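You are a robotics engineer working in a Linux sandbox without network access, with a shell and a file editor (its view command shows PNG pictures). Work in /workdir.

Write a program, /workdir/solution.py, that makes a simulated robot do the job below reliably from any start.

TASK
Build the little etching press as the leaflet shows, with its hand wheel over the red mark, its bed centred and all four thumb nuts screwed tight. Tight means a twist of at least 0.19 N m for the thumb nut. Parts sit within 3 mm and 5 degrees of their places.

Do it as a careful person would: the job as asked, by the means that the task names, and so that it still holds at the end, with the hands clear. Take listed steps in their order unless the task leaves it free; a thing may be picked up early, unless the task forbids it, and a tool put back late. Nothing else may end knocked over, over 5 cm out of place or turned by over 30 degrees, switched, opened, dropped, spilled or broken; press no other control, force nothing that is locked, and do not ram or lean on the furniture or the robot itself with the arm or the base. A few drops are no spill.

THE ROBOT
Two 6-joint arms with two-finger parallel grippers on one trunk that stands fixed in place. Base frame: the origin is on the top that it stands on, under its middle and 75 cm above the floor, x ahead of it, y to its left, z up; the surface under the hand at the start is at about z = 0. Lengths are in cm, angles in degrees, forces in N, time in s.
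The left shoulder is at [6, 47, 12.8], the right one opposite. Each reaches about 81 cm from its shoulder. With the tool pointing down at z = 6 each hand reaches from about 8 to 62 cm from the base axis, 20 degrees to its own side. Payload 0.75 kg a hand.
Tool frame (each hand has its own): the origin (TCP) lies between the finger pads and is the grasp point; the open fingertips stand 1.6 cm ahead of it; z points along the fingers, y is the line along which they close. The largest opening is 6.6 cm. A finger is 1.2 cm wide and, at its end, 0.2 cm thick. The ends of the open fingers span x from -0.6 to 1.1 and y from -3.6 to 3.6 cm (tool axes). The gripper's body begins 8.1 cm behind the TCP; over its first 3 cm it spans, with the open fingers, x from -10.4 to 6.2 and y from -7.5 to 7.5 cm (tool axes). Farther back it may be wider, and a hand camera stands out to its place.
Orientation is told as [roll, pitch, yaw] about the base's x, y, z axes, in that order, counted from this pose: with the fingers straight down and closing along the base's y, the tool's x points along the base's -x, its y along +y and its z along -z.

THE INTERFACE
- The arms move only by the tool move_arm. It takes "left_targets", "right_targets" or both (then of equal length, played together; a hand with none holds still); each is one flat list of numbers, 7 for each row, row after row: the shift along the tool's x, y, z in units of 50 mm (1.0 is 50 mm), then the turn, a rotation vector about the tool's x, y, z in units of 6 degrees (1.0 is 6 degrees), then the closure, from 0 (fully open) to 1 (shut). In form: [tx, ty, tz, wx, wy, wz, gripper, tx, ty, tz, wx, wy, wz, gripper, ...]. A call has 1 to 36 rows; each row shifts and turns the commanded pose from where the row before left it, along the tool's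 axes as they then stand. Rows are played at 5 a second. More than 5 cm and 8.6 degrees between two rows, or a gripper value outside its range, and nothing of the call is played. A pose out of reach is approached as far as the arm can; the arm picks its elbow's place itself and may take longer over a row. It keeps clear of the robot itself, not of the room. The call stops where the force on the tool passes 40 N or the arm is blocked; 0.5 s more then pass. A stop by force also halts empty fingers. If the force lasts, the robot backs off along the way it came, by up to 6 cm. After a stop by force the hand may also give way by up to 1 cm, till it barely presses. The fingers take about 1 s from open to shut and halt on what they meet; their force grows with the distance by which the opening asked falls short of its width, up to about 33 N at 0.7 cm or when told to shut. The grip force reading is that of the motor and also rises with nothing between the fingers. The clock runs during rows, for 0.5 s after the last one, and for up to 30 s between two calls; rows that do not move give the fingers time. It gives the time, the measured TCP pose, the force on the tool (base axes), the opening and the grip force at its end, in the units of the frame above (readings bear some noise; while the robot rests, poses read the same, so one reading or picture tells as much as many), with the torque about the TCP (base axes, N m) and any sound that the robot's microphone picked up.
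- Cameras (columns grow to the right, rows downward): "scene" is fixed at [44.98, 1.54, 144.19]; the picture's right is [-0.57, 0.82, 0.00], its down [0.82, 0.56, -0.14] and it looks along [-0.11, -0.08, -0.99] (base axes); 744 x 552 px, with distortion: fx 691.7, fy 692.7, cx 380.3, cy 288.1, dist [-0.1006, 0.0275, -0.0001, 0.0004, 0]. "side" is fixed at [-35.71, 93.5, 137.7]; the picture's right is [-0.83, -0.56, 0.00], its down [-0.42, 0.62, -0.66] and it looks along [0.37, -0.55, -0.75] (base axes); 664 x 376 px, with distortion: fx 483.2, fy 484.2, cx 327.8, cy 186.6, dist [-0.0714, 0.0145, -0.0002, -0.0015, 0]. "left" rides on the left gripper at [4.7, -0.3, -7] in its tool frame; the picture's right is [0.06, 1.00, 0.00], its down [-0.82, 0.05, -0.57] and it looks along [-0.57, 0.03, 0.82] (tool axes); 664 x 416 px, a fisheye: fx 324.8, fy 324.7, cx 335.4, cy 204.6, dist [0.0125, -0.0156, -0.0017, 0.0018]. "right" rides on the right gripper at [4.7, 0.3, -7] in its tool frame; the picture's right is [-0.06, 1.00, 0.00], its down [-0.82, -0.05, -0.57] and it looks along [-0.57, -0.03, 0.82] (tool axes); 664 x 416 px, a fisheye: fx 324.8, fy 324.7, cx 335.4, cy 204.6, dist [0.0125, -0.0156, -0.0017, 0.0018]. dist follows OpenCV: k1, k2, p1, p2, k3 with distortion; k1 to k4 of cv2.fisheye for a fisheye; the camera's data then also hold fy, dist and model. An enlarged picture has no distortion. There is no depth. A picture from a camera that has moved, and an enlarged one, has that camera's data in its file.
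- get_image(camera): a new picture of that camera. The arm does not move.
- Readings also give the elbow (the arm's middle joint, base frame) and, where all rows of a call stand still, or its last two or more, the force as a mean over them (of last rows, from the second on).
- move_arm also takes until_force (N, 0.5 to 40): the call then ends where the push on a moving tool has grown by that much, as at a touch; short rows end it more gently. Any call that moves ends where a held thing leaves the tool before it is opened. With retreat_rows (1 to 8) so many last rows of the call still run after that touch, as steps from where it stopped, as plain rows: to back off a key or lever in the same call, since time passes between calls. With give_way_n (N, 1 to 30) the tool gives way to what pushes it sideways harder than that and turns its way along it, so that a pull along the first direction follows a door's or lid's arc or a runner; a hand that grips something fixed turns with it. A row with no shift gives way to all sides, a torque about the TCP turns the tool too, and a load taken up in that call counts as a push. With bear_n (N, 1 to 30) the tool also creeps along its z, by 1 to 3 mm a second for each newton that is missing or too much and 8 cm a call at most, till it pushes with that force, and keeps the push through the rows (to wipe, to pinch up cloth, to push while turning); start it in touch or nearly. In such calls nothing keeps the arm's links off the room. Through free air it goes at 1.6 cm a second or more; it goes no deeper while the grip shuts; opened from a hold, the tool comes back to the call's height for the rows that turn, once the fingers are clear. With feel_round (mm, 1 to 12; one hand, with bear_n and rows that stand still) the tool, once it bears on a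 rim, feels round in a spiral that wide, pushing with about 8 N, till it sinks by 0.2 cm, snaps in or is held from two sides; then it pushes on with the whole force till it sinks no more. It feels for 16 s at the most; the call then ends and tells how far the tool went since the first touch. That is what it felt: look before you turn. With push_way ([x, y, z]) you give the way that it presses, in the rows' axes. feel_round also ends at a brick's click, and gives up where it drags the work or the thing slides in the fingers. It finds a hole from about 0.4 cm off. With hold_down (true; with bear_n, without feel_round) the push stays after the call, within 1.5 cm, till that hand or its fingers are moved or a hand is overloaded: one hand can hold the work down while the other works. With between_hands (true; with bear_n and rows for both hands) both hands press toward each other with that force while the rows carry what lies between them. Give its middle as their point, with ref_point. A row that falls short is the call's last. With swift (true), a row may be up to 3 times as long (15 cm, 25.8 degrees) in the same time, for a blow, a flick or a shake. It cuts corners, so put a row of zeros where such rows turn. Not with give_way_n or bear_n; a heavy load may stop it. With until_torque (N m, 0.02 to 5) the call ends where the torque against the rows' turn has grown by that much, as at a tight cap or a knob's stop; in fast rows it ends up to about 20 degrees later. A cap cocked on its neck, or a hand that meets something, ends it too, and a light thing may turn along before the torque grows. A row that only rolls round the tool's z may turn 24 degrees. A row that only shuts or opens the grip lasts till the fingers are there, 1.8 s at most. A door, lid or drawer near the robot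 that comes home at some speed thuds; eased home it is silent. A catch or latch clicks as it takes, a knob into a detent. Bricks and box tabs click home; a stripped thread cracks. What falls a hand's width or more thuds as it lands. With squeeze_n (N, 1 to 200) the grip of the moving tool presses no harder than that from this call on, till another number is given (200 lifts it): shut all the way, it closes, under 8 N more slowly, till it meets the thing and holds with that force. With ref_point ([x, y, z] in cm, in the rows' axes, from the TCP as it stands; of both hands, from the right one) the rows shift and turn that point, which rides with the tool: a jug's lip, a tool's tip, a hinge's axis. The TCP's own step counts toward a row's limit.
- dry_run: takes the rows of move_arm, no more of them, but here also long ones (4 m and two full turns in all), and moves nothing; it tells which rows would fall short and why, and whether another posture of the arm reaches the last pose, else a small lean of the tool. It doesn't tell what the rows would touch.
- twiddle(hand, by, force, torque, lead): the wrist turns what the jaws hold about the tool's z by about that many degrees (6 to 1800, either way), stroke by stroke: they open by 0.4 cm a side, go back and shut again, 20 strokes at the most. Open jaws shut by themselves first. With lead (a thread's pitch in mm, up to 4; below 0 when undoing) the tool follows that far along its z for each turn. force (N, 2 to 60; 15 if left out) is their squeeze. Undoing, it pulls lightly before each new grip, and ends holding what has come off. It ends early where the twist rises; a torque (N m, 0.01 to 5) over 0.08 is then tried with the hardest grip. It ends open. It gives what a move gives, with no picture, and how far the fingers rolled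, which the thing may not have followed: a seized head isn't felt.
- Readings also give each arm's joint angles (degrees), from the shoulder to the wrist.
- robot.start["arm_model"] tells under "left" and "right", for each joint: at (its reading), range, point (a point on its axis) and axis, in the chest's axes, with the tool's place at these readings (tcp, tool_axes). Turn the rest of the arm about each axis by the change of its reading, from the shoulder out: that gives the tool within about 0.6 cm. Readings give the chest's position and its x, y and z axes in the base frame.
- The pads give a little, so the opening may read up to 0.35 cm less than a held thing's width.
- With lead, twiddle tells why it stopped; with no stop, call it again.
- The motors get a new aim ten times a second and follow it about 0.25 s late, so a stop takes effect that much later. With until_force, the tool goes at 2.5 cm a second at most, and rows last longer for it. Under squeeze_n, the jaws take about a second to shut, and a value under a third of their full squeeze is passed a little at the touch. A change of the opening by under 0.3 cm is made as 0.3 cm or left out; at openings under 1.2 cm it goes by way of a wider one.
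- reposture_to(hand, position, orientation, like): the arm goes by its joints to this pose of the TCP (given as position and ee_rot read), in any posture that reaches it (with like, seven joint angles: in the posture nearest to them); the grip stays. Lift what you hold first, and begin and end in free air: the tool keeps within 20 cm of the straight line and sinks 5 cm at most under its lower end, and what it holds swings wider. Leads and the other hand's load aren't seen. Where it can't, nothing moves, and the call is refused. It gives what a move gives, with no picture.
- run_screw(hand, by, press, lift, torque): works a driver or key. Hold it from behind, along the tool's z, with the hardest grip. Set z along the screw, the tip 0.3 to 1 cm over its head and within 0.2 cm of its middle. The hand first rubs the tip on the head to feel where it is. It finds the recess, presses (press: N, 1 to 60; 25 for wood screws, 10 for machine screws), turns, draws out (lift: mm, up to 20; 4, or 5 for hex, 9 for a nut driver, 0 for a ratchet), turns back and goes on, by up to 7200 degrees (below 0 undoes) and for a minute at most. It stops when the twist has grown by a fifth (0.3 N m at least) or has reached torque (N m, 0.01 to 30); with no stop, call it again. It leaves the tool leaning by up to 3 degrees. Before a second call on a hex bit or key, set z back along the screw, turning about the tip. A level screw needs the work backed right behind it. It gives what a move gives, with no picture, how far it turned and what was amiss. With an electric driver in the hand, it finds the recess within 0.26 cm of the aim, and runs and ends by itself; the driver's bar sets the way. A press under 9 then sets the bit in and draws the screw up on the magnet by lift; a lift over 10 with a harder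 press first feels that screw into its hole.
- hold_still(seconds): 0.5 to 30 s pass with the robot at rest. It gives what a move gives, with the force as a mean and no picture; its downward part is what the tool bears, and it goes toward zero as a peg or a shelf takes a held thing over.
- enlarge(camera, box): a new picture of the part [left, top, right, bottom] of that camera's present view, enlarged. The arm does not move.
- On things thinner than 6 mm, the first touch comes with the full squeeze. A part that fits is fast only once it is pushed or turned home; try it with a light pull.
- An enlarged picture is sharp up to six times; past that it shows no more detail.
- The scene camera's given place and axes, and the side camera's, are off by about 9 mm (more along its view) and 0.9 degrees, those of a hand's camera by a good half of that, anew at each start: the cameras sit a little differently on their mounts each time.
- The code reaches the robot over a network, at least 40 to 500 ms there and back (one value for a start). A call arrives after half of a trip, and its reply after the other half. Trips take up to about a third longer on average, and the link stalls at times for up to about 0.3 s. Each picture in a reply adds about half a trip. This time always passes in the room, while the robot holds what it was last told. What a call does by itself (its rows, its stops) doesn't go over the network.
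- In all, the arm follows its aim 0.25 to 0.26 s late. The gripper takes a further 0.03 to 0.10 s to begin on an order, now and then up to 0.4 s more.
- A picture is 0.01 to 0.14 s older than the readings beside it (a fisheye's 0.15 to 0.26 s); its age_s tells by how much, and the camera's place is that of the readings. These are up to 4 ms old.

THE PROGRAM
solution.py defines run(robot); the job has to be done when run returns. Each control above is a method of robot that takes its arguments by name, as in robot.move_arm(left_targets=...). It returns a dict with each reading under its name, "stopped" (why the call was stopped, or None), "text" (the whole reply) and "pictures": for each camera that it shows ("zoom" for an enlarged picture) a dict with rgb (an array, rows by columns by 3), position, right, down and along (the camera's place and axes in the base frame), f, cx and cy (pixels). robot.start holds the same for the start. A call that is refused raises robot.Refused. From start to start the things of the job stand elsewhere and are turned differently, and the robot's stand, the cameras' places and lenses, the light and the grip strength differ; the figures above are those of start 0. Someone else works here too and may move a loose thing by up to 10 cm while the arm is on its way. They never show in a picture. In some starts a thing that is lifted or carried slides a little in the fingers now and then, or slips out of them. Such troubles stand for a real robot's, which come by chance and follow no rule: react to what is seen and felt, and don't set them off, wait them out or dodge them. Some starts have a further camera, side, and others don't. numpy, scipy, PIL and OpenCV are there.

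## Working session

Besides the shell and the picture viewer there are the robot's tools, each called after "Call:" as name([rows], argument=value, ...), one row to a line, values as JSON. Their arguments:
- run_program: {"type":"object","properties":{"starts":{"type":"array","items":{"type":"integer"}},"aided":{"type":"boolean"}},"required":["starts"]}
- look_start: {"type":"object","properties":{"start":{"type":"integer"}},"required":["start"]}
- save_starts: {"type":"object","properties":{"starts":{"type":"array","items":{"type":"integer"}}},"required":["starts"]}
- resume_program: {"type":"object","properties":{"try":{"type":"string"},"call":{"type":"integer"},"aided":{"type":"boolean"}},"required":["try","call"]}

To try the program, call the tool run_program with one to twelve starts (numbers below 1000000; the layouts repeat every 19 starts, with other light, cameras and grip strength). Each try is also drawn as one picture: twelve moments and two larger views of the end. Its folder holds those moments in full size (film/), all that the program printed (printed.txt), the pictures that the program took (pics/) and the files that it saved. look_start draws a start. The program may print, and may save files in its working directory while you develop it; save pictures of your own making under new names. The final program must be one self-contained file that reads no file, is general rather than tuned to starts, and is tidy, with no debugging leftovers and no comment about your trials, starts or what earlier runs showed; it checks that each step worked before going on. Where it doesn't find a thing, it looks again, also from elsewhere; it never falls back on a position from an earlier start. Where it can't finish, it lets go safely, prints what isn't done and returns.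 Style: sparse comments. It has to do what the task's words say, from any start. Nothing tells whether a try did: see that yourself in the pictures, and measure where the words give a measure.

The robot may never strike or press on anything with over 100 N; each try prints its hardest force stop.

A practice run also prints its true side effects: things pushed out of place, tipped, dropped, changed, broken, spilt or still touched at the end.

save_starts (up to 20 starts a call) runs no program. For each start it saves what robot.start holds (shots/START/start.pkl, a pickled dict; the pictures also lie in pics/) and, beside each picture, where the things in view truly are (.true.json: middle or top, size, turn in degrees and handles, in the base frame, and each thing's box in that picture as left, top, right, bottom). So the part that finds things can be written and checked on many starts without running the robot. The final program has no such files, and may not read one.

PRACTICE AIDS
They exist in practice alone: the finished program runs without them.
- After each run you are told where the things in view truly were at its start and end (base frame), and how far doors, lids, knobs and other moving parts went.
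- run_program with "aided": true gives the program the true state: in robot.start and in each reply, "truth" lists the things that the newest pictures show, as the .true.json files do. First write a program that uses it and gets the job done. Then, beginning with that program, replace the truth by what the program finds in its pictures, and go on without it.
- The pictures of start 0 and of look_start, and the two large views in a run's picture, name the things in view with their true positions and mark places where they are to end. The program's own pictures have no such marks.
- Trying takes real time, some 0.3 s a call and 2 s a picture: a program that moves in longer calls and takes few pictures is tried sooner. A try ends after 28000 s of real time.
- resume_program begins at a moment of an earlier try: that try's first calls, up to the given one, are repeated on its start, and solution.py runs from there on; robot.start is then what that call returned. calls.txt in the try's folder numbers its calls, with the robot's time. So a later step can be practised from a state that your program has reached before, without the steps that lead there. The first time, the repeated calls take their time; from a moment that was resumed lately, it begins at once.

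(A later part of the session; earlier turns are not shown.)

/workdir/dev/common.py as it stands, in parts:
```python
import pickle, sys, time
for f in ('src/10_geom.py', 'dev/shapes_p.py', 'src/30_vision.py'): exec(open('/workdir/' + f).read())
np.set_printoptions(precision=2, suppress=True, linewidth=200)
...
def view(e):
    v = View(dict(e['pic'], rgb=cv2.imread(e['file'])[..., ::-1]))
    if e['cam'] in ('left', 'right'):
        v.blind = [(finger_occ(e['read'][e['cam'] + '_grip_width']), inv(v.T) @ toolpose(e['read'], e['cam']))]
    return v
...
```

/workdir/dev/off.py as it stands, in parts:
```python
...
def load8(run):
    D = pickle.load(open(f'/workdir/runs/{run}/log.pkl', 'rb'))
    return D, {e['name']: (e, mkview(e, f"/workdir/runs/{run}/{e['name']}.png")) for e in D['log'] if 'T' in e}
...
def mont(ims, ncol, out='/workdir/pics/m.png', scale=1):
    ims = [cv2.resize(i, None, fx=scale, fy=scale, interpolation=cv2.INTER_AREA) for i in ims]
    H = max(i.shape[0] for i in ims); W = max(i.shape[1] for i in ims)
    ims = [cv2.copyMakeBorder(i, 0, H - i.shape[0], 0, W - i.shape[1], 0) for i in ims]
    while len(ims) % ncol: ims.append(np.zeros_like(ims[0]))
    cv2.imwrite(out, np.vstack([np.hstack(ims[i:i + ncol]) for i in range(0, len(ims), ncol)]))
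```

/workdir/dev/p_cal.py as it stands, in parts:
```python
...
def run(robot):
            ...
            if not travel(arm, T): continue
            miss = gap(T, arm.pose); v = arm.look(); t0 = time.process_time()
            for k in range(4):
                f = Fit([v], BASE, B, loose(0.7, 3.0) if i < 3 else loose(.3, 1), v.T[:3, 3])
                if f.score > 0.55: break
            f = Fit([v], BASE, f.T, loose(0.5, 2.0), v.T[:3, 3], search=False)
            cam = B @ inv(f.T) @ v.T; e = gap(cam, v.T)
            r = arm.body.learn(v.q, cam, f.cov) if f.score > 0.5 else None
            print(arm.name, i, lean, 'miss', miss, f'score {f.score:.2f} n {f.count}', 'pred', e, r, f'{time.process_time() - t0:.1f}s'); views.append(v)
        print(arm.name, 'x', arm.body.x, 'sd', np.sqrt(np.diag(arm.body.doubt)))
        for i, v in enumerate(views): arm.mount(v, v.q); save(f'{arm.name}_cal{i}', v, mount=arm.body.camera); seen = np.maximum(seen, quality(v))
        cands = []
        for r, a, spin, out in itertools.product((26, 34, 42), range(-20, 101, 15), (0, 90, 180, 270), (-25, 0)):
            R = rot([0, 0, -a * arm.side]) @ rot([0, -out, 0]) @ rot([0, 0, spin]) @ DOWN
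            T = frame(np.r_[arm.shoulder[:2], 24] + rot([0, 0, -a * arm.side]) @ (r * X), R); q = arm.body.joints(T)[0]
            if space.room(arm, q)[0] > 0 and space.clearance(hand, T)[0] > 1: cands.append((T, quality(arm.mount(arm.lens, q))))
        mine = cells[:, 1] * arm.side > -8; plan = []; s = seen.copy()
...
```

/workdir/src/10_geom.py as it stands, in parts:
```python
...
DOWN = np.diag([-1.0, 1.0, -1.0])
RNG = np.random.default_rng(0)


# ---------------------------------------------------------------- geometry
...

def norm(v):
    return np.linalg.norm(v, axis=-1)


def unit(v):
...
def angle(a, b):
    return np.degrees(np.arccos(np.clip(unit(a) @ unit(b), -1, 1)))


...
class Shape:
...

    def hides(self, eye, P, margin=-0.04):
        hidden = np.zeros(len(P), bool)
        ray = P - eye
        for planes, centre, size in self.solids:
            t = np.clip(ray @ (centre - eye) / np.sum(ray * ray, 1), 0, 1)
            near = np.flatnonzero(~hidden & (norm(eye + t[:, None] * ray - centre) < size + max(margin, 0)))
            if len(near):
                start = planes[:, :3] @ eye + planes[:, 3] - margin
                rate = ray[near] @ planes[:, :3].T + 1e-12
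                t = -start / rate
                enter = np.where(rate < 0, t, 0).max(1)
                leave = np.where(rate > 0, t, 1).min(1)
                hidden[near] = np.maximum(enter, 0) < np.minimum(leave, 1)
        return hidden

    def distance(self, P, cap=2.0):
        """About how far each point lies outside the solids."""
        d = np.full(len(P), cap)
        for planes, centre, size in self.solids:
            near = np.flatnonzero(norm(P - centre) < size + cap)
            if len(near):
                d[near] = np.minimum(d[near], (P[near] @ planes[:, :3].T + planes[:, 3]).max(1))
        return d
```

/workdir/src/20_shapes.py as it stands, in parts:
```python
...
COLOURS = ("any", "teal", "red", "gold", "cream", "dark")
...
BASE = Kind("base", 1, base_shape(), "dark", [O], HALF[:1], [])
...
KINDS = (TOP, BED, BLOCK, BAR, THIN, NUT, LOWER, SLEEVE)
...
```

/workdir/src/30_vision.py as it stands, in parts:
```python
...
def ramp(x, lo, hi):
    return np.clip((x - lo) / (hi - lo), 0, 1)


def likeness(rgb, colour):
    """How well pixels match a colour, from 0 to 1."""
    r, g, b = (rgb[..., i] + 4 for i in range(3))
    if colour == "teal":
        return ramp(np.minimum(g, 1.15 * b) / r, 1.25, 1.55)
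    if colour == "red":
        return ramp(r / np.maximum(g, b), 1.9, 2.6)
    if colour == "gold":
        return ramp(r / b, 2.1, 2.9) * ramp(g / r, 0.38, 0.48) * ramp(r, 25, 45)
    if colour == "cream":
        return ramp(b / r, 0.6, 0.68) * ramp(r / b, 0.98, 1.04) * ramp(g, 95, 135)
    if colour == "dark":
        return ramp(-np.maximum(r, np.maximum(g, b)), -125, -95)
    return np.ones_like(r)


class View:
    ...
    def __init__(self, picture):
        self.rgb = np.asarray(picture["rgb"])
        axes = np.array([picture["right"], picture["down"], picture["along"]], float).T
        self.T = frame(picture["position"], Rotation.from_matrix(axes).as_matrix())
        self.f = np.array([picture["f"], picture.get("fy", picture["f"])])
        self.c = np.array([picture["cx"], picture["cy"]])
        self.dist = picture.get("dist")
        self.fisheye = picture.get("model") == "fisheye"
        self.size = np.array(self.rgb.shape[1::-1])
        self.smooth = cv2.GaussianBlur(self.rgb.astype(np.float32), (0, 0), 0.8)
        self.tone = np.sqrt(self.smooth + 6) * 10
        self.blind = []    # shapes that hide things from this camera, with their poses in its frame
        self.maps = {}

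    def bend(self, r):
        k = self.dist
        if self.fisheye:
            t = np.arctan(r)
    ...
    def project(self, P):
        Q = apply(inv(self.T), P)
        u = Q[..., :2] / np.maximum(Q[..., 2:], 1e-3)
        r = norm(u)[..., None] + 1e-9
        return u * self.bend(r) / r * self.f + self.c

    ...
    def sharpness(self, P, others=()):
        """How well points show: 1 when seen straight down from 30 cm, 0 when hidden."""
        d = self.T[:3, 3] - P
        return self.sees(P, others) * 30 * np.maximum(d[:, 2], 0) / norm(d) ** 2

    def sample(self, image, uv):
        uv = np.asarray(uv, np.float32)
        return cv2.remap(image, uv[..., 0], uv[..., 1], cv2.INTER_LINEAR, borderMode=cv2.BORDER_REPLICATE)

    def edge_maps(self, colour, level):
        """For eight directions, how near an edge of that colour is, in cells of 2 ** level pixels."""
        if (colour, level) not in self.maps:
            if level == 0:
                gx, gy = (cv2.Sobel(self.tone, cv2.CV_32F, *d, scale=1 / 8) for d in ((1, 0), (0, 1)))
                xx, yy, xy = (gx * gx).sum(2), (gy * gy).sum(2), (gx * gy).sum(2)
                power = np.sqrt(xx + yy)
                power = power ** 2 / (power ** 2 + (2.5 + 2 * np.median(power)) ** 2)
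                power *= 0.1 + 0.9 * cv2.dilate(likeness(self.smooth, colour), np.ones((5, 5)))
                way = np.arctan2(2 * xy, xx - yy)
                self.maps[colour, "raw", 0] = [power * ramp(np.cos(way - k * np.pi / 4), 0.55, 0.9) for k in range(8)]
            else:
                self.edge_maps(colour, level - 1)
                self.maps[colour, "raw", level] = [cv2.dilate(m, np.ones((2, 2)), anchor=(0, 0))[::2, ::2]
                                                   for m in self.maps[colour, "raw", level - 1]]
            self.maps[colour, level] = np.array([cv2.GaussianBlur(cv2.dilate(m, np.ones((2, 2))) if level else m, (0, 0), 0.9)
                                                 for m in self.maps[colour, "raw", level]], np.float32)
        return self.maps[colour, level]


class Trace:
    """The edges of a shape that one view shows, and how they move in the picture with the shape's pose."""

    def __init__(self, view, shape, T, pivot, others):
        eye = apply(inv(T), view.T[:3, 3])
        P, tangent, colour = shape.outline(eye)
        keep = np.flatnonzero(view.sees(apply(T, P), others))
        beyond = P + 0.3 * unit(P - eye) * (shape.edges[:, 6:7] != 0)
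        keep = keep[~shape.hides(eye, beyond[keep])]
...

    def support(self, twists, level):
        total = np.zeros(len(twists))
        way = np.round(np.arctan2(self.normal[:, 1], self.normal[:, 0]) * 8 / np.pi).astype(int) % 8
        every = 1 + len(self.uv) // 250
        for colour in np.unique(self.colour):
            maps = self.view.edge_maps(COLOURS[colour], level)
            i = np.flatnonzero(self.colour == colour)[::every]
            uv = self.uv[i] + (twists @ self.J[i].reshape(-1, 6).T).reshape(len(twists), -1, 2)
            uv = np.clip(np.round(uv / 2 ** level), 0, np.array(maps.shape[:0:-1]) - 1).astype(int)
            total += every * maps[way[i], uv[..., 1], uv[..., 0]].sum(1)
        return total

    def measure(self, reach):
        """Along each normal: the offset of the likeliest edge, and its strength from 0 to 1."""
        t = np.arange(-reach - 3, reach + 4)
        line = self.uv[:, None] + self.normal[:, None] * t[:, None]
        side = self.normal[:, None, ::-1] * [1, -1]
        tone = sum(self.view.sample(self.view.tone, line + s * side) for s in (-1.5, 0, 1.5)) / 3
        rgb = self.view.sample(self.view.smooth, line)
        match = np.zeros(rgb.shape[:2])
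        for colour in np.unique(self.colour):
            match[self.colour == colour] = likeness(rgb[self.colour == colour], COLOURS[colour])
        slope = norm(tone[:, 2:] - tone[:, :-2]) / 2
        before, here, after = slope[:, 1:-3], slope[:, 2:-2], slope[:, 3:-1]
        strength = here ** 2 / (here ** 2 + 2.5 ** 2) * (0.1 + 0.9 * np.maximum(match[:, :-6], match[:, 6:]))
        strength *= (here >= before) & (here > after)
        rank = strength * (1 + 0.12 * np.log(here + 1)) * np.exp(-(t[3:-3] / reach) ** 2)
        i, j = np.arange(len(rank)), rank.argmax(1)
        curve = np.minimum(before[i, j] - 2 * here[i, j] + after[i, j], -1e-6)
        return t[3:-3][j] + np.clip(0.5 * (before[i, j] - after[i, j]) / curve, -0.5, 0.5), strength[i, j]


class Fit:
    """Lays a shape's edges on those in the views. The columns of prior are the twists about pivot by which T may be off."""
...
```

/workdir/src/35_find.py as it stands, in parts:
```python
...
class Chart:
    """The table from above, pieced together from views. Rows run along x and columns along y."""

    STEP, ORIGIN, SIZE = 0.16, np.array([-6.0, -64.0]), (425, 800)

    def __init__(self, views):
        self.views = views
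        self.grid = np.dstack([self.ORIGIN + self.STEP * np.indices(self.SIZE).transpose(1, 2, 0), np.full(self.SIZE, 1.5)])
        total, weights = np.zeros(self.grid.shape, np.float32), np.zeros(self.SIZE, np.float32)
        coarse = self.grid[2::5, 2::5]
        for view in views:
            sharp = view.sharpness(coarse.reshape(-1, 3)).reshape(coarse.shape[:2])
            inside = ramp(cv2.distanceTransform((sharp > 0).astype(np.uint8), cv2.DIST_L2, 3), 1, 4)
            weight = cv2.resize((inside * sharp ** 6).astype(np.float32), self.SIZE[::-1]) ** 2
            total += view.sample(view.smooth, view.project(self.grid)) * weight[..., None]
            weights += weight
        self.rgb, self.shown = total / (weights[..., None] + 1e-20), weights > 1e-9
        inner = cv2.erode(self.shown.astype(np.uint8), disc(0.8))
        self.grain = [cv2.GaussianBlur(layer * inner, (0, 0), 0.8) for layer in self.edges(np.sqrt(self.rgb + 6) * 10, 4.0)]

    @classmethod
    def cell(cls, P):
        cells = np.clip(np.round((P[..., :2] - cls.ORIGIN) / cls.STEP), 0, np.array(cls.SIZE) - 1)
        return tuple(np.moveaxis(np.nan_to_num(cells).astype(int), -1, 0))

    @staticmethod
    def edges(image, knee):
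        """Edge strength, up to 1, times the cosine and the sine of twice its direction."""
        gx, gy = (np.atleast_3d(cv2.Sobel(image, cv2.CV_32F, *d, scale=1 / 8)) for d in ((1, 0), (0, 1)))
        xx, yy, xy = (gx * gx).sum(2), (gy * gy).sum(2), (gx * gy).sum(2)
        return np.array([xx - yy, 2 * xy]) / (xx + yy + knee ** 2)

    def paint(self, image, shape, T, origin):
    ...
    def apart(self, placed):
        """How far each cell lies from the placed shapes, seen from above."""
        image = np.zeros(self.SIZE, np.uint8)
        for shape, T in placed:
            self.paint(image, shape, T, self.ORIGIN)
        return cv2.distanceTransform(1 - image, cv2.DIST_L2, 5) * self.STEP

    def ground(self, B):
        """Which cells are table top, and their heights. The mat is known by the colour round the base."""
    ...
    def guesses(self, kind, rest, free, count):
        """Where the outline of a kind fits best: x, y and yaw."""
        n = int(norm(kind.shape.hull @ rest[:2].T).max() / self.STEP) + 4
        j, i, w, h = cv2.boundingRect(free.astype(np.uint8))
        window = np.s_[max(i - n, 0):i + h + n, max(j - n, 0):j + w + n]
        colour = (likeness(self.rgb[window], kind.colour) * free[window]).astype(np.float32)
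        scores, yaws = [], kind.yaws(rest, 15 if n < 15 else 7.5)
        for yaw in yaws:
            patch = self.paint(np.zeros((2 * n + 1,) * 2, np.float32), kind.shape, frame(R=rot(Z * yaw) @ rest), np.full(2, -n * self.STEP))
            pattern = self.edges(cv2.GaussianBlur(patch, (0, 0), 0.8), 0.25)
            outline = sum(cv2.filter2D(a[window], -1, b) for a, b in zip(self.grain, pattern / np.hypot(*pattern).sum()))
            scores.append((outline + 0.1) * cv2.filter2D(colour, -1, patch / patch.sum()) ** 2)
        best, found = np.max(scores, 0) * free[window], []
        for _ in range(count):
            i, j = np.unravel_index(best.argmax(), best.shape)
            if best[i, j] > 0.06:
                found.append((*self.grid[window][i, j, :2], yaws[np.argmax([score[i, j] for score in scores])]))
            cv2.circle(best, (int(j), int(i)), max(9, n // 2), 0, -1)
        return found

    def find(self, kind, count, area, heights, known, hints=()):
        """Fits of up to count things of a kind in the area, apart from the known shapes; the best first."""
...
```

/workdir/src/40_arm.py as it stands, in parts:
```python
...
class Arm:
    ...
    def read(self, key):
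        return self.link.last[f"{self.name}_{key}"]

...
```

```bash
cd /workdir && ls runs/010_start3 | head -50; ls runs/010_start3/pics | wc -l; cat runs/010_start3/log.txt | cut -c1-200 | head -120; cat dev/off.py; cat dev/det1.py; free -m
```

```text
calls.txt
chart0084.jpg
film
film.png
log.txt
pics
printed.txt
solution.py
v0088_refind.jpg
v0088_refind.pkl
v0097_inspect.jpg
v0097_inspect.pkl
v0106_refind.jpg
v0106_refind.pkl
v0114_base_seen.jpg
v0114_base_seen.pkl
v0114_inspect.jpg
v0114_inspect.pkl
v0123_base_seen.jpg
v0123_base_seen.pkl
v0123_check_seat.jpg
v0123_check_seat.pkl
v0128_refind.jpg
v0128_refind.pkl
v0141_base_seen.jpg
v0141_base_seen.pkl
v0141_inspect.jpg
v0141_inspect.pkl
v0149_base_seen.jpg
v0149_base_seen.pkl
v0149_check_seat.jpg
v0149_check_seat.pkl
v0154_refind.jpg
v0154_refind.pkl
v0164_base_seen.jpg
v0164_base_seen.pkl
v0164_inspect.jpg
v0164_inspect.pkl
v0173_base_seen.jpg
v0173_base_seen.pkl
v0173_check_seat.jpg
v0173_check_seat.pkl
128
     9 c7   spot_base -> None
    14 c9   spot_base -> None
    17 c11   spot_base -> None
    22 c13   spot_base -> None
    29 c15   spot_base -> None
    33 c17   spot_base -> None
    38 c19   spot_base -> 0.70 n618
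    46 c21   spot_base -> 0.67 n587
    53 c23   spot_base -> 0.67 n594
    58 c25   spot_base -> 0.67 n644
    61 c27   spot_base -> 0.63 n608
    68 c29   spot_base -> 0.70 n621
    71 c31   spot_base -> 0.65 n531
    71 c31  calibrate -> right 13 views x [-0.    0.22 -0.21  2.93 -0.01  1.99 -0.   -0.   -0.02  0.18 -0.21 -0.3  -0.12 -0.58 -0.19 -0.28 -0.05  0.01  0.04 -0.03] B [32.15 -0.73  2.  ] yaw1 tilt0.0
   109 c50  survey -> 22
   120 c53   spot_base -> 0.66 n653
   124 c55   spot_base -> 0.68 n511
   127 c57   spot_base -> 0.69 n636
   132 c59   spot_base -> 0.68 n578
   167 c61   spot_base -> 0.66 n552
   171 c63   spot_base -> 0.63 n575
   175 c65   spot_base -> 0.67 n576
   175 c65  calibrate -> left 7 views x [-0.12  0.27  0.19  2.18  0.56  2.06 -0.82  0.43  0.08 -0.16 -0.09 -0.13 -0.39 -0.53 -0.68 -0.28 -0.06  0.    0.    0.  ] B [32.15 -0.73  2.  ] yaw1 tilt0.0
   208 c84  survey -> 16
   208 c84  find top roller next 0.19 | 0.55 [ 39.62 -29.14   3.64] yaw1 tilt1.0
   208 c84  find bed next 0.22 | 0.75 [ 36.21 -14.37   1.44] yaw-3 tilt1.7
   208 c84  find bearing block next 0.37 | 0.54 [29.71 25.35  1.91] yaw122 tilt0.3 | 0.52 [46.19 29.8   2.25] yaw67 tilt2.4 | 0.49 [19.41 21.61  1.83] yaw132 tilt8.5 | 0.45 [47.32 15.88  2.33] yaw63 t
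   208 c84  find bridge bar next 0.48 | 0.81 [26.88 42.58  0.91] yaw68 tilt5.8 | 0.75 [26.58 34.02  1.15] yaw168 tilt2.0
   208 c84  find thin roller next 0.00 | 0.61 [34.83 32.73  2.02] yaw1 tilt1.0 | 0.54 [40.8  32.83  1.77] yaw1 tilt1.1
   208 c84  find thumb nut next 0.00 | 0.78 [ 36.25 -48.43   0.8 ] yaw-0 tilt0.3 | 0.76 [ 27.43 -44.73   0.73] yaw0 tilt0.8 | 0.72 [ 33.48 -22.47   1.64] yaw0 tilt0.5 | 0.54 [ 27.36 -34.56   1.56] yaw
   208 c84  find lower roller next 0.31 | 0.43 [37.77 18.6   0.92] yaw1 tilt0.3
   208 c84  find sleeve next 0.29 | 0.72 [ 47.65 -30.44   1.63] yaw-0 tilt1.9 | 0.69 [  6.75 -31.65   0.61] yaw-0 tilt1.1 | 0.58 [45.83  2.11  1.44] yaw0 tilt0.8 | 0.52 [ 20.88 -33.     0.71] yaw90 ti
   208 c84  fill ======== bearing block [ 0.  -5.   1.5]
   208 c84   __init__ -> plan 6.1 left (29.7,25.4,1.9) l0 e105 r0.00 o3.4 | left (14.0,0.0,1.5) l0 e67 r0.00 o2.7 | right (14.0,0.0,1.5) l0 e69 r0.00 o2.7 | right (32.2,-5.7,3.5) l0 e54 r0.10 o2.7
   243 c88     fit bearing block 0.66 n276 d[ 0.78 -1.34 -0.11 -0.28  0.1   2.46] all 0.65 0.62 0.64 0.66 0.45 0.47 0.33 0.32 0.36 0.34 0.62 0.59
   243 c88   refind -> [29.82 25.22  2.19] yaw122 tilt0.3
   243 c88   __init__ -> plan 5.7 left (29.8,25.2,2.2) l0 e105 r0.00 o3.4 | left (14.0,0.0,1.5) l0 e67 r0.00 o2.7 | right (14.0,0.0,1.5) l0 e69 r0.00 o2.7 | right (32.2,-5.7,3.5) l0 e54 r0.10 o2.7
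   243 c88   pick left (29.8,25.2,2.2) l0 e105 r0.00 o3.4
   249 c90    glide -> z5.82 miss [ 0.11  0.07 -0.04  0.19  0.1  -0.13] F[ 0.8 -0.8  0.4]
   250 c91    glide -> z2.99 miss [ 0.03  0.13  0.16  0.   -0.32  0.44] F[0.9 0.2 1.5]
   251 c92    glide -> z2.99 miss [-0.09  0.03 -0.04  0.16  0.55 -0.26] F[ 1.8 -2.2 -0.5]
   254 c94    glide -> z8.49 miss [ 0.07 -0.04  0.11 -0.03  0.17  0.31] F[ 0.8  0.  -3.3]
   254 c94   pick -> ok w1.76
   254 c94   __init__ -> plan 5.5 left (14.0,0.0,1.5) l1 e66 r0.00 o2.7 | right (14.0,0.0,1.5) l1 e70 r0.00 o2.7 | right (32.2,-5.7,3.5) l1 e53 r0.10 o2.7
   258 c97     fit bearing block 0.68 n263 d[-0.05  0.01 -0.37 -0.25 -3.55  0.23] all 0.68
   258 c97   inspect -> True held [0.52 0.01 1.25] w1.76
   258 c97   __init__ -> plan 5.7 left (14.0,0.0,1.5) l3 e65 r0.00 o2.7 | right (14.0,0.0,1.5) l0 e69 r0.00 o2.7 | right (32.2,-5.7,3.5) l0 e54 r0.10 o2.7
   258 c97   put_down left (14.0,0.0,1.5) l3 e65 r0.00 o2.7
   260 c98    glide -> z3.63 miss [-0.04 -0.14 -0.1   0.18  0.18  0.08] F[ 0.2 -0.6  0. ]
   262 c99    glide -> z2.58 miss [-0.01  0.03 -0.1   0.08 -0.15  0.33] F[0.  0.9 4. ]
   264 c101    glide -> z7.73 miss [ 0.04 -0.02 -0.04  0.19  0.01 -0.29] F[ 0.   0.5 -1.8]
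   264 c101   __init__ -> plan 2.1 right (14.0,-0.0,1.5) l0 e69 r0.00 o3.4 | right (32.2,-5.7,3.5) l0 e54 r0.10 o2.7
   274 c106     fit bearing block 0.69 n362 d[ 1.57  0.22 -0.24  2.22 -1.2  -0.07] all 0.68 0.67 0.69 0.69 0.53 0.48 0.34 0.35 0.34 0.35 0.66 0.67
   274 c106   refind -> [14.13 -0.1   1.26] yaw-0 tilt2.5
   274 c106   __init__ -> plan 1.7 right (14.1,-0.1,1.3) l3 e73 r0.00 o3.4 | right (32.2,-5.7,3.5) l0 e54 r0.10 o2.7
   274 c106   pick right (14.1,-0.1,1.3) l3 e73 r0.00 o3.4
   279 c108    glide -> z5.06 miss [-0.12 -0.01 -0.27 -0.1   0.09 -0.44] F[ 1.1  5.3 -0.2]
   281 c109    glide -> z2.07 miss [ 0.09  0.04  0.11 -0.04 -0.1   0.09] F[0.2 0.6 0.9]
   284 c111    glide -> z7.56 miss [ 0.13 -0.15  0.1   0.32 -0.06 -0.2 ] F[-1.  -0.5 -3.6]
   284 c111   pick -> ok w1.73
   284 c111   __init__ -> plan 1.1 right (32.2,-5.7,3.5) l0 e55 r0.10 o2.7
   290 c114     fit bearing block 0.67 n239 d[ 0.08 -0.01  0.08  0.25 -0.81 -0.32] all 0.67
   290 c114   inspect -> True held [0.3  0.01 0.46] w1.73
   290 c114     fit base 0.77 n282 d[-0.02 -0.02 -0.02 -0.05  0.04  0.03] all 0.77
   290 c114   base_seen -> [-0.01 -0.01 -0.02 -0.05  0.04  0.03]
   290 c114   __init__ -> plan 0.8 right (32.2,-5.7,3.5) l1 e54 r0.10 o2.7
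   290 c114   insert right (32.2,-5.7,3.5) l1 e54 r0.10 o2.7
   292 c115    glide -> z14.69 miss [ 0.09 -0.03  0.13 -0.03  0.08  0.16] F[0.3 0.1 0.6]
   293 c116    glide -> z14.69 miss [-0.06 -0.07  0.08  0.37 -0.19 -0.08] F[-2.6 -3.6 -2.3]
   295 c117    glide -> z13.34 miss [-0.03  0.1  -0.21 -0.14 -0.1  -0.05] F[ 2.7  5.8 -0.3]
   298 c118    glide -> z4.06 miss [ 0.03  0.04 -0.08 -0.05  0.17 -0.08] F[-0.7 -0.9  3.6]
   298 c118   insert -> in
   302 c120   glide -> z15.75 miss [ 0.14 -0.08  0.06  0.11  0.21  0.25] F[-1.2 -0.3 -2.3]
   303 c123      fit base 0.67 n640 d[-0.   -0.04 -0.01 -0.15  0.01  0.07] all 0.67
   303 c123    base_seen -> [ 0.   -0.02 -0.01 -0.15  0.01  0.07]
   303 c123     fit bearing block 0.71 n224 d[ 0.01 -0.05 -0.02 -0.13  0.1   0.03] all 0.71
   303 c123   check_seat -> SEATED [ 0.01 -0.05 -0.02]
   303 c123  fill ======== bearing block [0.  5.  1.5]
   303 c123   __init__ -> plan 2.1 left (47.3,15.9,2.3) l2 e52 r0.00 o3.4 | left (32.1,4.3,3.5) l0 e46 r0.10 o2.7
   315 c128     fit bearing block 0.58 n274 d[ 0.05  0.04 -0.04  1.33  0.47  0.76] all 0.58 0.55 0.58 0.58 0.44 0.45 0.28 0.29 0.31 0.33 0.55 0.57
   315 c128   refind -> [47.38 15.92  2.29] yaw64 tilt1.0
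   315 c128   __init__ -> plan 1.7 left (47.4,15.9,2.3) l1 e50 r0.00 o3.4 | left (32.1,4.3,3.5) l0 e46 r0.10 o2.7
   315 c128   pick left (47.4,15.9,2.3) l1 e50 r0.00 o3.4
   320 c130    glide -> z5.97 miss [-0.18 -0.17 -0.11  0.07  0.23  0.08] F[ 0.3 -0.8  1.6]
   320 c131    glide -> z5.97 miss [ 0.17 -0.26  0.38 -0.43 -0.18 -0.28] F[-1.3  0.7  0. ]
   321 c132    glide -> z5.97 miss [-0.17  0.12 -0.4   0.15  0.42  0.25] F[-4.1  4.3  0.6]
   322 c133    glide -> z5.97 miss [ 0.13 -0.01  0.34  0.01 -0.17 -0.08] F[ 1.6 -1.   1. ]
   324 c134    glide -> z3.09 miss [-0.2   0.06 -0.42  0.55  0.23  0.01] F[0.1 0.2 1.6]
   324 c135    glide -> z3.09 miss [ 0.01 -0.13  0.09 -0.1  -0.02 -0.05] F[ 0.8 -0.6  1.1]
   328 c137    glide -> z8.59 miss [ 0.13  0.07 -0.03 -0.25  0.08 -0.17] F[-0.3  0.3 -3.5]
   328 c137   pick -> ok w1.76
   328 c137   __init__ -> plan 2.2 left (32.1,4.3,3.5) l0 e46 r0.10 o2.7
   337 c141     fit bearing block 0.63 n280 d[-0.04 -0.   -0.11  0.76  0.89 -0.16] all 0.63
   337 c141   inspect -> True held [0.43 0.   0.8 ] w1.76
   337 c141     fit base 0.69 n298 d[-0.02 -0.01  0.01  0.03  0.12  0.08] all 0.69
   337 c141   base_seen -> [-0.   -0.02  0.01  0.03  0.12  0.08]
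   337 c141   __init__ -> plan 2.3 left (32.1,4.3,3.5) l1 e48 r0.60 o2.7
   337 c141   insert left (32.1,4.3,3.5) l1 e48 r0.60 o2.7
   338 c142    glide -> z15.03 miss [ 0.05  0.06 -0.08 -0.17 -0.14 -0.21] F[ 2.9 -5.1 -0.2]
   340 c143    glide -> z13.68 miss [-0.06  0.    0.03  0.2   0.36  0.22] F[ 2.5 -4.1 -0.3]
   343 c144    glide -> z4.90 miss [-0.14 -0.06  0.19 -0.29 -0.34 -0.57] F[-0.1 -0.1  0.2]
   343 c144   insert -> in
   347 c146   glide -> z16.07 miss [ 0.07 -0.05 -0.18  0.44  0.24 -0.51] F[-0.6  1.1 -1.2]
   348 c149      fit base 0.66 n525 d[-0.01 -0.03  0.02 -0.11  0.14  0.09] all 0.66
   348 c149    base_seen -> [ 0.01 -0.01  0.02 -0.11  0.14  0.09]
   348 c149     fit bearing block 0.74 n226 d[ 0.04 -0.01 -0.06  0.12 -0.35  0.91] all 0.74
   348 c149   check_seat -> SEATED [ 0.04 -0.01 -0.06]
   348 c149  fill ======== lower roller [0.  0.  2.3]
   348 c149   __init__ -> plan 3.9 left (37.8,18.6,0.9) l9 e88 r0.47 o4.6 | left (32.1,-0.7,4.3) l9 e40 r0.10 o3.9
   360 c154     fit lower roller 0.58 n235 d[-0.05 -1.17  0.29 -1.08 -0.09 -6.7 ] all 0.42 0.42 0.58 0.49
   360 c154   refind -> [36.99 17.87  2.59] yaw1 tilt1.1
   360 c154   __init__ -> plan 1.1 left (37.0,17.9,2.6) l10 e87 r0.00 o4.6 | left (32.1,-0.7,4.3) l9 e40 r0.10 o3.9
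   360 c154   pick left (37.0,17.9,2.6) l10 e87 r0.00 o4.6
   362 c156    glide -> z6.24 miss [-0.16 -0.06 -0.14 -0.29  0.05 -0.1 ] F[ 0.9 -0.3  1.8]
   363 c157    glide -> z6.24 miss [ 0.11  0.15 -0.18  0.6   0.16  0.81] F[ 3. -2. -1.]
   364 c158    glide -> z6.24 miss [-0.04 -0.07  0.1  -0.28 -0.03 -0.57] F[-2.8  1.5 -0.1]
   366 c159    glide -> z3.41 miss [-0.08  0.03 -0.03 -0.21 -0.   -0.14] F[ 1.  -0.9  2. ]
   369 c161    glide -> z8.91 miss [ 0.07 -0.17  0.18 -0.24  0.01 -0.31] F[ 1.   0.7 -3.5]
   369 c161   pick -> ok w2.92
   369 c161   __init__ -> plan 1.0 left (32.1,-0.7,4.3) l9 e40 r0.10 o3.9
import pickle, sys, time, glob
for f in sorted(glob.glob('/workdir/src/*.py')): exec(compile(open(f).read(), f, 'exec'))
np.set_printoptions(precision=2, suppress=True, linewidth=200)
def mkview(e, file):
    T = e['T']
    v = View(dict(rgb=cv2.imread(file)[..., ::-1], position=T[:3, 3], right=T[:3, 0], down=T[:3, 1], along=T[:3, 2], f=e['f'][0], fy=e['f'][1], cx=e['c'][0], cy=e['c'][1], dist=e['dist'], model='fisheye' if e['fisheye'] else None))
    if e.get('mount') is not None: v.blind = [(finger_shape(e.get('w', OPEN)), inv(e['mount']))]
    return v
def load8(run):
    D = pickle.load(open(f'/workdir/runs/{run}/log.pkl', 'rb'))
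    return D, {e['name']: (e, mkview(e, f"/workdir/runs/{run}/{e['name']}.png")) for e in D['log'] if 'T' in e}
def bgr(v, scale=1): return cv2.resize(np.ascontiguousarray(v.rgb[..., ::-1]), None, fx=scale, fy=scale, interpolation=cv2.INTER_CUBIC)
def overlay(v, shape, T, others=(), scale=1, im=None, r=20):
    if im is None: im = bgr(v, scale)
    t = Trace(v, shape, T, T[:3, 3], others)
    if len(t.uv) < 4: return im
    o, s = t.measure(3)
    for u, oo, ss in zip(t.uv, o, s):
        cv2.circle(im, tuple((((u + .5) * scale - .5) * 16).round().astype(int)), r, (0, 255, 0) if ss > .4 and abs(oo) < 1 else (255, 0, 255), -1, cv2.LINE_AA, 4)
    return im
def mont(ims, ncol, out='/workdir/pics/m.png', scale=1):
    ims = [cv2.resize(i, None, fx=scale, fy=scale, interpolation=cv2.INTER_AREA) for i in ims]
    H = max(i.shape[0] for i in ims); W = max(i.shape[1] for i in ims)
    ims = [cv2.copyMakeBorder(i, 0, H - i.shape[0], 0, W - i.shape[1], 0) for i in ims]
    while len(ims) % ncol: ims.append(np.zeros_like(ims[0]))
    cv2.imwrite(out, np.vstack([np.hstack(ims[i:i + ncol]) for i in range(0, len(ims), ncol)]))
exec(open('/workdir/dev/off.py').read())
ims = []
for run in sys.argv[1:]:
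    D, V = load8(run); views = [v for n, (e, v) in V.items() if '_cal' in n or '_sur' in n]; B = D['B']
    t0 = time.time(); C = Chart(views); table, H = C.ground(B); print('chart', time.time() - t0)
    known = [(BASE.shape, B)]; F0 = Fit.__init__; fits = []
    def rec(self, *a, **k): F0(self, *a, **k); fits.append(self)
    Fit.__init__ = rec
    for kind in KINDS:
        t0 = time.time(); fits.clear(); Ts = C.find(kind, kind.count, table, H, known); known += [(kind.shape, T) for T in Ts]
        rest = max([f.score for f in fits if all(norm(f.T[:2, 3] - T[:2, 3]) > 2 for T in Ts)] + [0])
        print(kind.name, f'{time.time() - t0:.1f}s', 'next', round(rest, 2), *[f"| {[f.score for f in fits if f.T is T][0]:.2f} {T[:3, 3].round(1)} {angle(T[:3, 2], Z):.0f}" for T in Ts])
    Fit.__init__ = F0
    im = C.rgb[..., ::-1].astype(np.uint8).copy(); im[~table] //= 3
    for m, c in ((H > 0, (255, 0, 0)), (C.apart(known) == 0, (0, 0, 255))): cv2.drawContours(im, cv2.findContours(m.astype(np.uint8), cv2.RETR_LIST, cv2.CHAIN_APPROX_NONE)[0], -1, c, 1)
    ims.append(im[::-1, ::-1])
mont(ims, 1)
               total        used        free      shared  buff/cache   available
Mem:            3984         350        3633          13         218        3634
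Swap:              0           0           0
```

```bash
cd /workdir && python3 - <<'E'
import re
p='src/30_vision.py'; s=open(p).read()
s=s.replace('''        self.smooth = cv2.GaussianBlur(self.rgb.astype(np.float32), (0, 0), 0.8)
        self.tone = np.sqrt(self.smooth + 6) * 10
        self.blind = []    # shapes that hide things from this camera, with their poses in its frame
        self.maps = {}
''','''        self.blind = []    # shapes that hide things from this camera, with their poses in its frame

    @functools.lru_cache(5)
    def smooth(self):
        return cv2.GaussianBlur(self.rgb.astype(np.float32), (0, 0), 0.8)
''')
a=s.index('    def edge_maps'); b=s.index('class Trace')
s=s[:a]+'''    @functools.lru_cache(14)
    def edge_maps(self, colour):
        """For eight directions, how near an edge of that colour is, in cells of 1, 2, 4 ... 32 pixels."""
        cos, sin, power = slopes(tone(self.smooth()))
        weight = power / (power + (2.5 + 2 * np.sqrt(np.median(power[::3, ::3]))) ** 2)
        weight *= 25 + 230 * cv2.dilate(likeness(self.smooth(), colour), np.ones((5, 5)))
        cos, sin = cos / (power + 1e-6), sin / (power + 1e-6)
        layers = [(weight * ramp(cv2.addWeighted(cos, np.cos(a), sin, np.sin(a), 0), 0.55, 0.9)).astype(np.uint8)
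                  for a in np.arange(8) * np.pi / 4]
        levels, cell = [], np.ones((2, 2))
        for level in range(6):
            levels.append(np.array([cv2.GaussianBlur(cv2.dilate(m, cell) if level else m, (0, 0), 0.9) for m in layers]))
            layers = [cv2.dilate(m, cell, anchor=(0, 0))[::2, ::2] for m in layers]
        return levels


'''+s[b:]
s=s.replace('''def likeness(rgb, colour):''','''def tone(rgb):
    return np.sqrt(rgb + 6) * 10


def slopes(image):
    """The squared gradient times the cosine and the sine of twice its direction, and alone."""
    gx, gy = (np.atleast_3d(cv2.Sobel(image, cv2.CV_32F, *d, scale=1 / 8)) for d in ((1, 0), (0, 1)))
    xx, yy, xy = (np.einsum("ijk,ijk->ij", a, b) for a, b in ((gx, gx), (gy, gy), (gx, gy)))
    return xx - yy, 2 * xy, xx + yy


def likeness(rgb, colour):''')
s=s.replace('''            maps = self.view.edge_maps(COLOURS[colour], level)
''','''            maps = self.view.edge_maps(COLOURS[colour])[level]
''')
s=s.replace("total += every * maps[way[i], uv[..., 1], uv[..., 0]].sum(1)","total += every / 255 * maps[way[i], uv[..., 1], uv[..., 0]].sum(1)")
s=s.replace('''        tone = sum(self.view.sample(self.view.tone, line + s * side) for s in (-1.5, 0, 1.5)) / 3
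        rgb = self.view.sample(self.view.smooth, line)
''','''        rgb = self.view.sample(line)
        profile = tone((rgb + self.view.sample(line - 1.5 * side) + self.view.sample(line + 1.5 * side)) / 3)
''')
s=s.replace("slope = norm(tone[:, 2:] - tone[:, :-2]) / 2","slope = norm(profile[:, 2:] - profile[:, :-2]) / 2")
s=s.replace('''    def sample(self, image, uv):
        uv = np.asarray(uv, np.float32)
        return cv2.remap(image, uv''','''    def sample(self, uv):
        uv = np.asarray(uv, np.float32)
        return cv2.remap(self.smooth(), uv''')
open(p,'w').write(s)
p='src/35_find.py'; s=open(p).read()
s=s.replace("view.sample(view.smooth, view.project(self.grid))","view.sample(view.project(self.grid))")
s=s.replace("self.edges(np.sqrt(self.rgb + 6) * 10, 4.0)","self.edges(tone(self.rgb), 4.0)")
s=s.replace('''        gx, gy = (np.atleast_3d(cv2.Sobel(image, cv2.CV_32F, *d, scale=1 / 8)) for d in ((1, 0), (0, 1)))
        xx, yy, xy = (gx * gx).sum(2), (gy * gy).sum(2), (gx * gy).sum(2)
        return np.array([xx - yy, 2 * xy]) / (xx + yy + knee ** 2)
''','''        cos, sin, power = slopes(image)
        return np.array([cos, sin]) / (power + knee ** 2)
''')
open(p,'w').write(s)
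E
cat > dev/det1.py <<'E'
exec(open('/workdir/dev/off.py').read())
cv2.setNumThreads(1)
ims = []
for run in sys.argv[1:]:
    D, V = load8(run); views = [v for n, (e, v) in V.items() if '_cal' in n or '_sur' in n]; B = D['B']
    t0 = time.process_time(); C = Chart(views); table, H = C.ground(B); print('chart', time.process_time() - t0, len(views))
    known = [(BASE.shape, B)]; F0 = Fit.__init__; fits = []
    def rec(self, *a, **k): F0(self, *a, **k); fits.append(self)
    Fit.__init__ = rec
    for kind in KINDS:
        t0 = time.process_time(); fits.clear(); Fs = C.find(kind, kind.count, table, H, known); known += [(kind.shape, f.T) for f in Fs]
        rest = max([f.score for f in fits if all(norm(f.T[:2, 3] - g.T[:2, 3]) > 2 for g in Fs)] + [0])
        print(kind.name, f'{time.process_time() - t0:.1f}s', len(fits), 'next', round(rest, 2), *[f"| {f.score:.2f} {f.T[:3, 3].round(1)} {angle(f.T[:3, 2], Z):.0f}" for f in Fs])
    Fit.__init__ = F0
    im = C.rgb[..., ::-1].astype(np.uint8).copy(); im[~table] //= 3
    for m, c in ((H > 0, (255, 0, 0)), (C.apart(known) == 0, (0, 0, 255))): cv2.drawContours(im, cv2.findContours(m.astype(np.uint8), cv2.RETR_LIST, cv2.CHAIN_APPROX_NONE)[0], -1, c, 1)
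    ims.append(im[::-1, ::-1])
mont(ims, 1)
import resource; print('MB', resource.getrusage(resource.RUSAGE_SELF).ru_maxrss / 1024)
E
python3 -c "import numpy, scipy, cv2; print(numpy.__version__, scipy.__version__, cv2.__version__); import threadpoolctl" ; env | grep -i -E 'thread|omp'; time python3 -m cProfile -o /tmp/p.prof dev/det1.py 008_start3 && python3 -c "
import pstats; pstats.Stats('/tmp/p.prof').sort_stats('tottime').print_stats(22)" | tail -30 | cut -c1-150
```

```text
2.3.5 1.16.1 4.12.0
chart 1.258565804 27
top roller 4.0s 4 next 0.17 | 0.52 [ 40.5 -29.8   3.8] 0
bed 2.0s 2 next 0.16 | 0.73 [ 37.1 -15.    1.4] 2
bearing block 19.5s 48 next 0.31 | 0.69 [47.8 29.   2.1] 1 | 0.63 [48.8 15.2  2.3] 2 | 0.55 [20.8 21.2  1.9] 9 | 0.53 [31.2 24.7  2.1] 1
bridge bar 6.4s 12 next 0.33 | 0.80 [28.5 42.1  0.6] 3 | 0.71 [28.2 33.5  1.2] 2
thin roller 2.4s 4 next 0 | 0.63 [36.4 32.3  2. ] 1 | 0.63 [42.5 32.2  1.6] 0
thumb nut 5.7s 16 next 0 | 0.72 [ 36.7 -49.    0.7] 1 | 0.70 [ 27.9 -45.2   0.7] 2 | 0.65 [ 34.4 -23.    1.7] 2 | 0.53 [ 27.9 -35.1   1.5] 2
lower roller 2.4s 2 next 0.29 | 0.42 [39.1 17.   2.6] 0
sleeve 5.5s 16 next 0.44 | 0.74 [  7.5 -31.8   0.6] 2 | 0.64 [47.   1.4  1.4] 1 | 0.61 [ 48.4 -31.1   1.5] 1 | 0.48 [ 21.3 -33.2   0.7] 1
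MB 350.99609375
         8516208 function calls (8499944 primitive calls) in 33.682 seconds

   Ordered by: internal time
   List reduced from 2657 to 22 due to restriction <22>

   ncalls  tottime  percall  cumtime  percall filename:lineno(function)
     1017   13.391    0.013   13.391    0.013 {filter2D}
     3010    3.067    0.001    8.266    0.003 /workdir/src/30_vision.py:134(support)
    38973    1.980    0.000    5.382    0.000 /workdir/src/10_geom.py:173(hides)
   400628    1.648    0.000    1.648    0.000 {method 'reduce' of 'numpy.ufunc' objects}
    25950    0.626    0.000    0.626    0.000 {method 'astype' of 'numpy.ndarray' objects}
     4625    0.529    0.000    0.529    0.000 {GaussianBlur}
     7658    0.457    0.000    0.457    0.000 {method 'round' of 'numpy.ndarray' objects}
    11922    0.453    0.000    1.302    0.000 /workdir/src/30_vision.py:60(project)
    95881    0.434    0.000    0.453    0.000 /workdir/src/10_geom.py:38(apply)
     4902    0.402    0.000    0.402    0.000 {built-in method numpy._core._multiarray_umath.c_einsum}
    11922    0.302    0.000    0.302    0.000 /workdir/src/30_vision.py:53(bend)
       36    0.283    0.008    0.283    0.008 {imread}
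       16    0.244    0.015   14.219    0.889 /workdir/src/35_find.py:70(guesses)
     1204    0.207    0.000    0.564    0.000 /workdir/src/30_vision.py:146(measure)
     4647    0.204    0.000    6.130    0.001 /workdir/src/30_vision.py:82(sees)
     3639    0.196    0.000    0.196    0.000 {remap}
      104    0.192    0.002   10.248    0.099 /workdir/src/30_vision.py:186(search)

Traceback (most recent call last):
  File "<string>", line 1, in <module>
    import numpy, scipy, cv2; print(numpy.__version__, scipy.__version__, cv2.__version__); import threadpoolctl
                                                                                            ^^^^^^^^^^^^^^^^^^^^
ModuleNotFoundError: No module named 'threadpoolctl'

real	0m33.815s
user	0m50.125s
sys	0m0.431s
```

```bash
cd /workdir && python3 - <<'E'
p='src/30_vision.py'; s=open(p).read()
a=s.index('    def support'); b=s.index('    def measure')
s=s[:a]+'''    def support(self, twists, level):
        """How much edge there is under the trace after each of the twists."""
        total, twists = np.zeros(len(twists)), np.c_[twists, np.ones(len(twists))].astype(np.float32)
        way = np.round(np.arctan2(self.normal[:, 1], self.normal[:, 0]) * 8 / np.pi) % 8
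        every = 1 + len(self.uv) // 250
        for colour in np.unique(self.colour):
            maps = self.view.edge_maps(COLOURS[colour])[level]
            i = np.flatnonzero(self.colour == colour)[::every]
            motion = np.dstack([self.J[i], self.uv[i]]) / 2 ** level
            motion[:, 1, 6] += way[i] * maps.shape[1]
            u, v = (np.einsum("ti,in->tn", twists, np.ascontiguousarray(motion[:, k].T, np.float32)) for k in (0, 1))
            total += every / 255 * cv2.remap(maps.reshape(-1, maps.shape[2]), u, v, cv2.INTER_NEAREST).sum(1)
        return total

'''+s[b:]
open(p,'w').write(s)
p='src/35_find.py'; s=open(p).read()
a=s.index('    STEP, ORIGIN'); b=s.index('        inner = cv2.erode')
s=s[:a]+'''    STEP, ORIGIN, SIZE = 0.16, np.array([-6.0, -64.0]), (425, 800)
    grid = np.dstack([ORIGIN + STEP * np.indices(SIZE).transpose(1, 2, 0), np.full(SIZE, 1.5)])

    def __init__(self, views):
        self.views = views
        total, weights = np.zeros(self.grid.shape, np.float32), np.zeros(self.SIZE, np.float32)
        coarse = self.grid[2::5, 2::5]
        for view in views:
            sharp = view.sharpness(coarse.reshape(-1, 3)).reshape(coarse.shape[:2])
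            inside = ramp(cv2.distanceTransform((sharp > 0).astype(np.uint8), cv2.DIST_L2, 3), 1, 4)
            weight = cv2.resize((inside * sharp ** 6).astype(np.float32), self.SIZE[::-1]) ** 2
            total += view.sample(cv2.resize(view.project(coarse).astype(np.float32), self.SIZE[::-1])) * weight[..., None]
            weights += weight
        self.rgb, self.shown = total / (weights[..., None] + 1e-20), weights > 1e-9
'''+s[b:]
s=s.replace('''        j, i, w, h = cv2.boundingRect(free.astype(np.uint8))
        window = np.s_[max(i - n, 0):i + h + n, max(j - n, 0):j + w + n]
        colour = (likeness(self.rgb[window], kind.colour) * free[window]).astype(np.float32)
''','''        colour = (likeness(self.rgb, kind.colour) * free).astype(np.float32)
        j, i, w, h = cv2.boundingRect((cv2.blur(colour, (7, 7)) > 0.5).astype(np.uint8))
        window = np.s_[max(i - n, 0):i + h + n, max(j - n, 0):j + w + n]
        colour = colour[window]
''')
open(p,'w').write(s)
p='src/10_geom.py'; s=open(p).read()
s=s.replace('''def norm(v):
    return np.linalg.norm(v, axis=-1)
''','''def norm(v):
    v = np.asarray(v, float)
    return np.sqrt(np.einsum("...i,...i", v, v))
''')
a=s.index('    def hides'); b=s.index('    def distance')
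s=s[:a]+'''    def hides(self, eye, P, margin=-0.04):
        hidden = np.zeros(len(P), bool)
        ray = P - eye
        length = norm(ray)
        for planes, centre, size in self.solids:
            ahead, far = ray @ (centre - eye) / length, norm(centre - eye)
            near = np.flatnonzero((far ** 2 - ahead ** 2 < (size + 0.1) ** 2) & (length > far - size) & ~hidden)
            if len(near):
                rate = planes[:, :3] @ ray[near].T + 1e-12
                t = (margin - planes[:, :3] @ eye - planes[:, 3])[:, None] / rate
                hidden[near] = np.where(rate < 0, t, 0).max(0, initial=0) < np.where(rate > 0, t, 1).min(0, initial=1)
        return hidden

'''+s[b:]
s=s.replace("d[near] = np.minimum(d[near], (P[near] @ planes[:, :3].T + planes[:, 3]).max(1))","d[near] = np.minimum(d[near], (planes[:, :3] @ P[near].T + planes[:, 3:]).max(0))")
s=s.replace("RNG = np.random.default_rng(0)\n","RNG = np.random.default_rng(0)\ncv2.setNumThreads(1)\n")
open(p,'w').write(s)
E
time python3 -m cProfile -o /tmp/p.prof dev/det1.py 008_start3 && python3 -c "
import pstats; pstats.Stats('/tmp/p.prof').sort_stats('tottime').print_stats(12)" | tail -16 | cut -c1-150; ls runs/010_start3/pics | head -20; cat runs/010_start3/calls.txt | head -20 | cut -c1-150
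```

```text
chart 0.46838934200000004 27
top roller 3.4s 4 next 0.17 | 0.52 [ 40.5 -29.8   3.8] 0
bed 1.5s 2 next 0.16 | 0.73 [ 37.1 -15.    1.4] 2
bearing block 4.9s 48 next 0.31 | 0.69 [47.8 29.   2.1] 1 | 0.63 [48.8 15.2  2.3] 2 | 0.55 [20.8 21.2  1.9] 9 | 0.53 [31.2 24.7  2.1] 1
bridge bar 3.5s 12 next 0.33 | 0.80 [28.5 42.1  0.6] 3 | 0.71 [28.2 33.5  1.2] 2
thin roller 0.8s 4 next 0 | 0.63 [36.4 32.3  2. ] 1 | 0.63 [42.5 32.3  1.6] 0
thumb nut 1.5s 16 next 0 | 0.72 [ 36.7 -49.    0.7] 1 | 0.70 [ 27.9 -45.2   0.7] 1 | 0.65 [ 34.4 -23.    1.7] 2 | 0.53 [ 27.9 -35.1   1.5] 2
lower roller 1.7s 2 next 0.29 | 0.42 [39.1 17.   2.6] 0
sleeve 2.2s 16 next 0.44 | 0.74 [  7.5 -31.8   0.6] 2 | 0.64 [47.   1.4  1.4] 1 | 0.61 [ 48.4 -31.1   1.5] 1 | 0.48 [ 21.3 -33.2   0.7] 1
MB 313.32421875

   ncalls  tottime  percall  cumtime  percall filename:lineno(function)
     1017    8.922    0.009    8.922    0.009 {filter2D}
   244169    1.515    0.000    1.515    0.000 {built-in method numpy._core._multiarray_umath.c_einsum}
    38703    1.426    0.000    3.093    0.000 /workdir/src/10_geom.py:175(hides)
     6774    0.625    0.000    0.625    0.000 {remap}
   232931    0.547    0.000    1.120    0.000 /workdir/src/10_geom.py:43(norm)
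     4722    0.531    0.000    0.531    0.000 {GaussianBlur}
    43375    0.433    0.000    0.433    0.000 {method 'reduce' of 'numpy.ufunc' objects}
    95161    0.306    0.000    0.324    0.000 /workdir/src/10_geom.py:39(apply)
       36    0.248    0.007    0.248    0.007 {imread}
    22559    0.230    0.000    0.230    0.000 {method 'astype' of 'numpy.ndarray' objects}
     1184    0.205    0.000    0.554    0.000 /workdir/src/30_vision.py:148(measure)


000_left.json
000_left.png
000_right.json
000_right.png
000_scene.json
000_scene.png
000_side.json
000_side.png
008_right.json
008_right.png
011_right.json
011_right.png
013_right.json
013_right.png
016_right.json
016_right.png
019_right.json
019_right.png
021_right.json
021_right.png
1 0.8 s reposture_to
2 1.6 s move_arm
3 2.5 s reposture_to
4 3.3 s move_arm
5 6.5 s move_arm
6 9.4 s move_arm
7 9.5 s get_image
8 13.6 s move_arm
9 13.7 s get_image
10 17.4 s move_arm
11 17.5 s get_image
12 21.7 s move_arm
13 21.9 s get_image
14 29.4 s move_arm
15 29.5 s get_image
16 33.4 s move_arm
17 33.6 s get_image
18 38.1 s move_arm
19 38.3 s get_image
20 46.0 s move_arm
real	0m21.113s
user	0m21.064s
sys	0m0.240s
```

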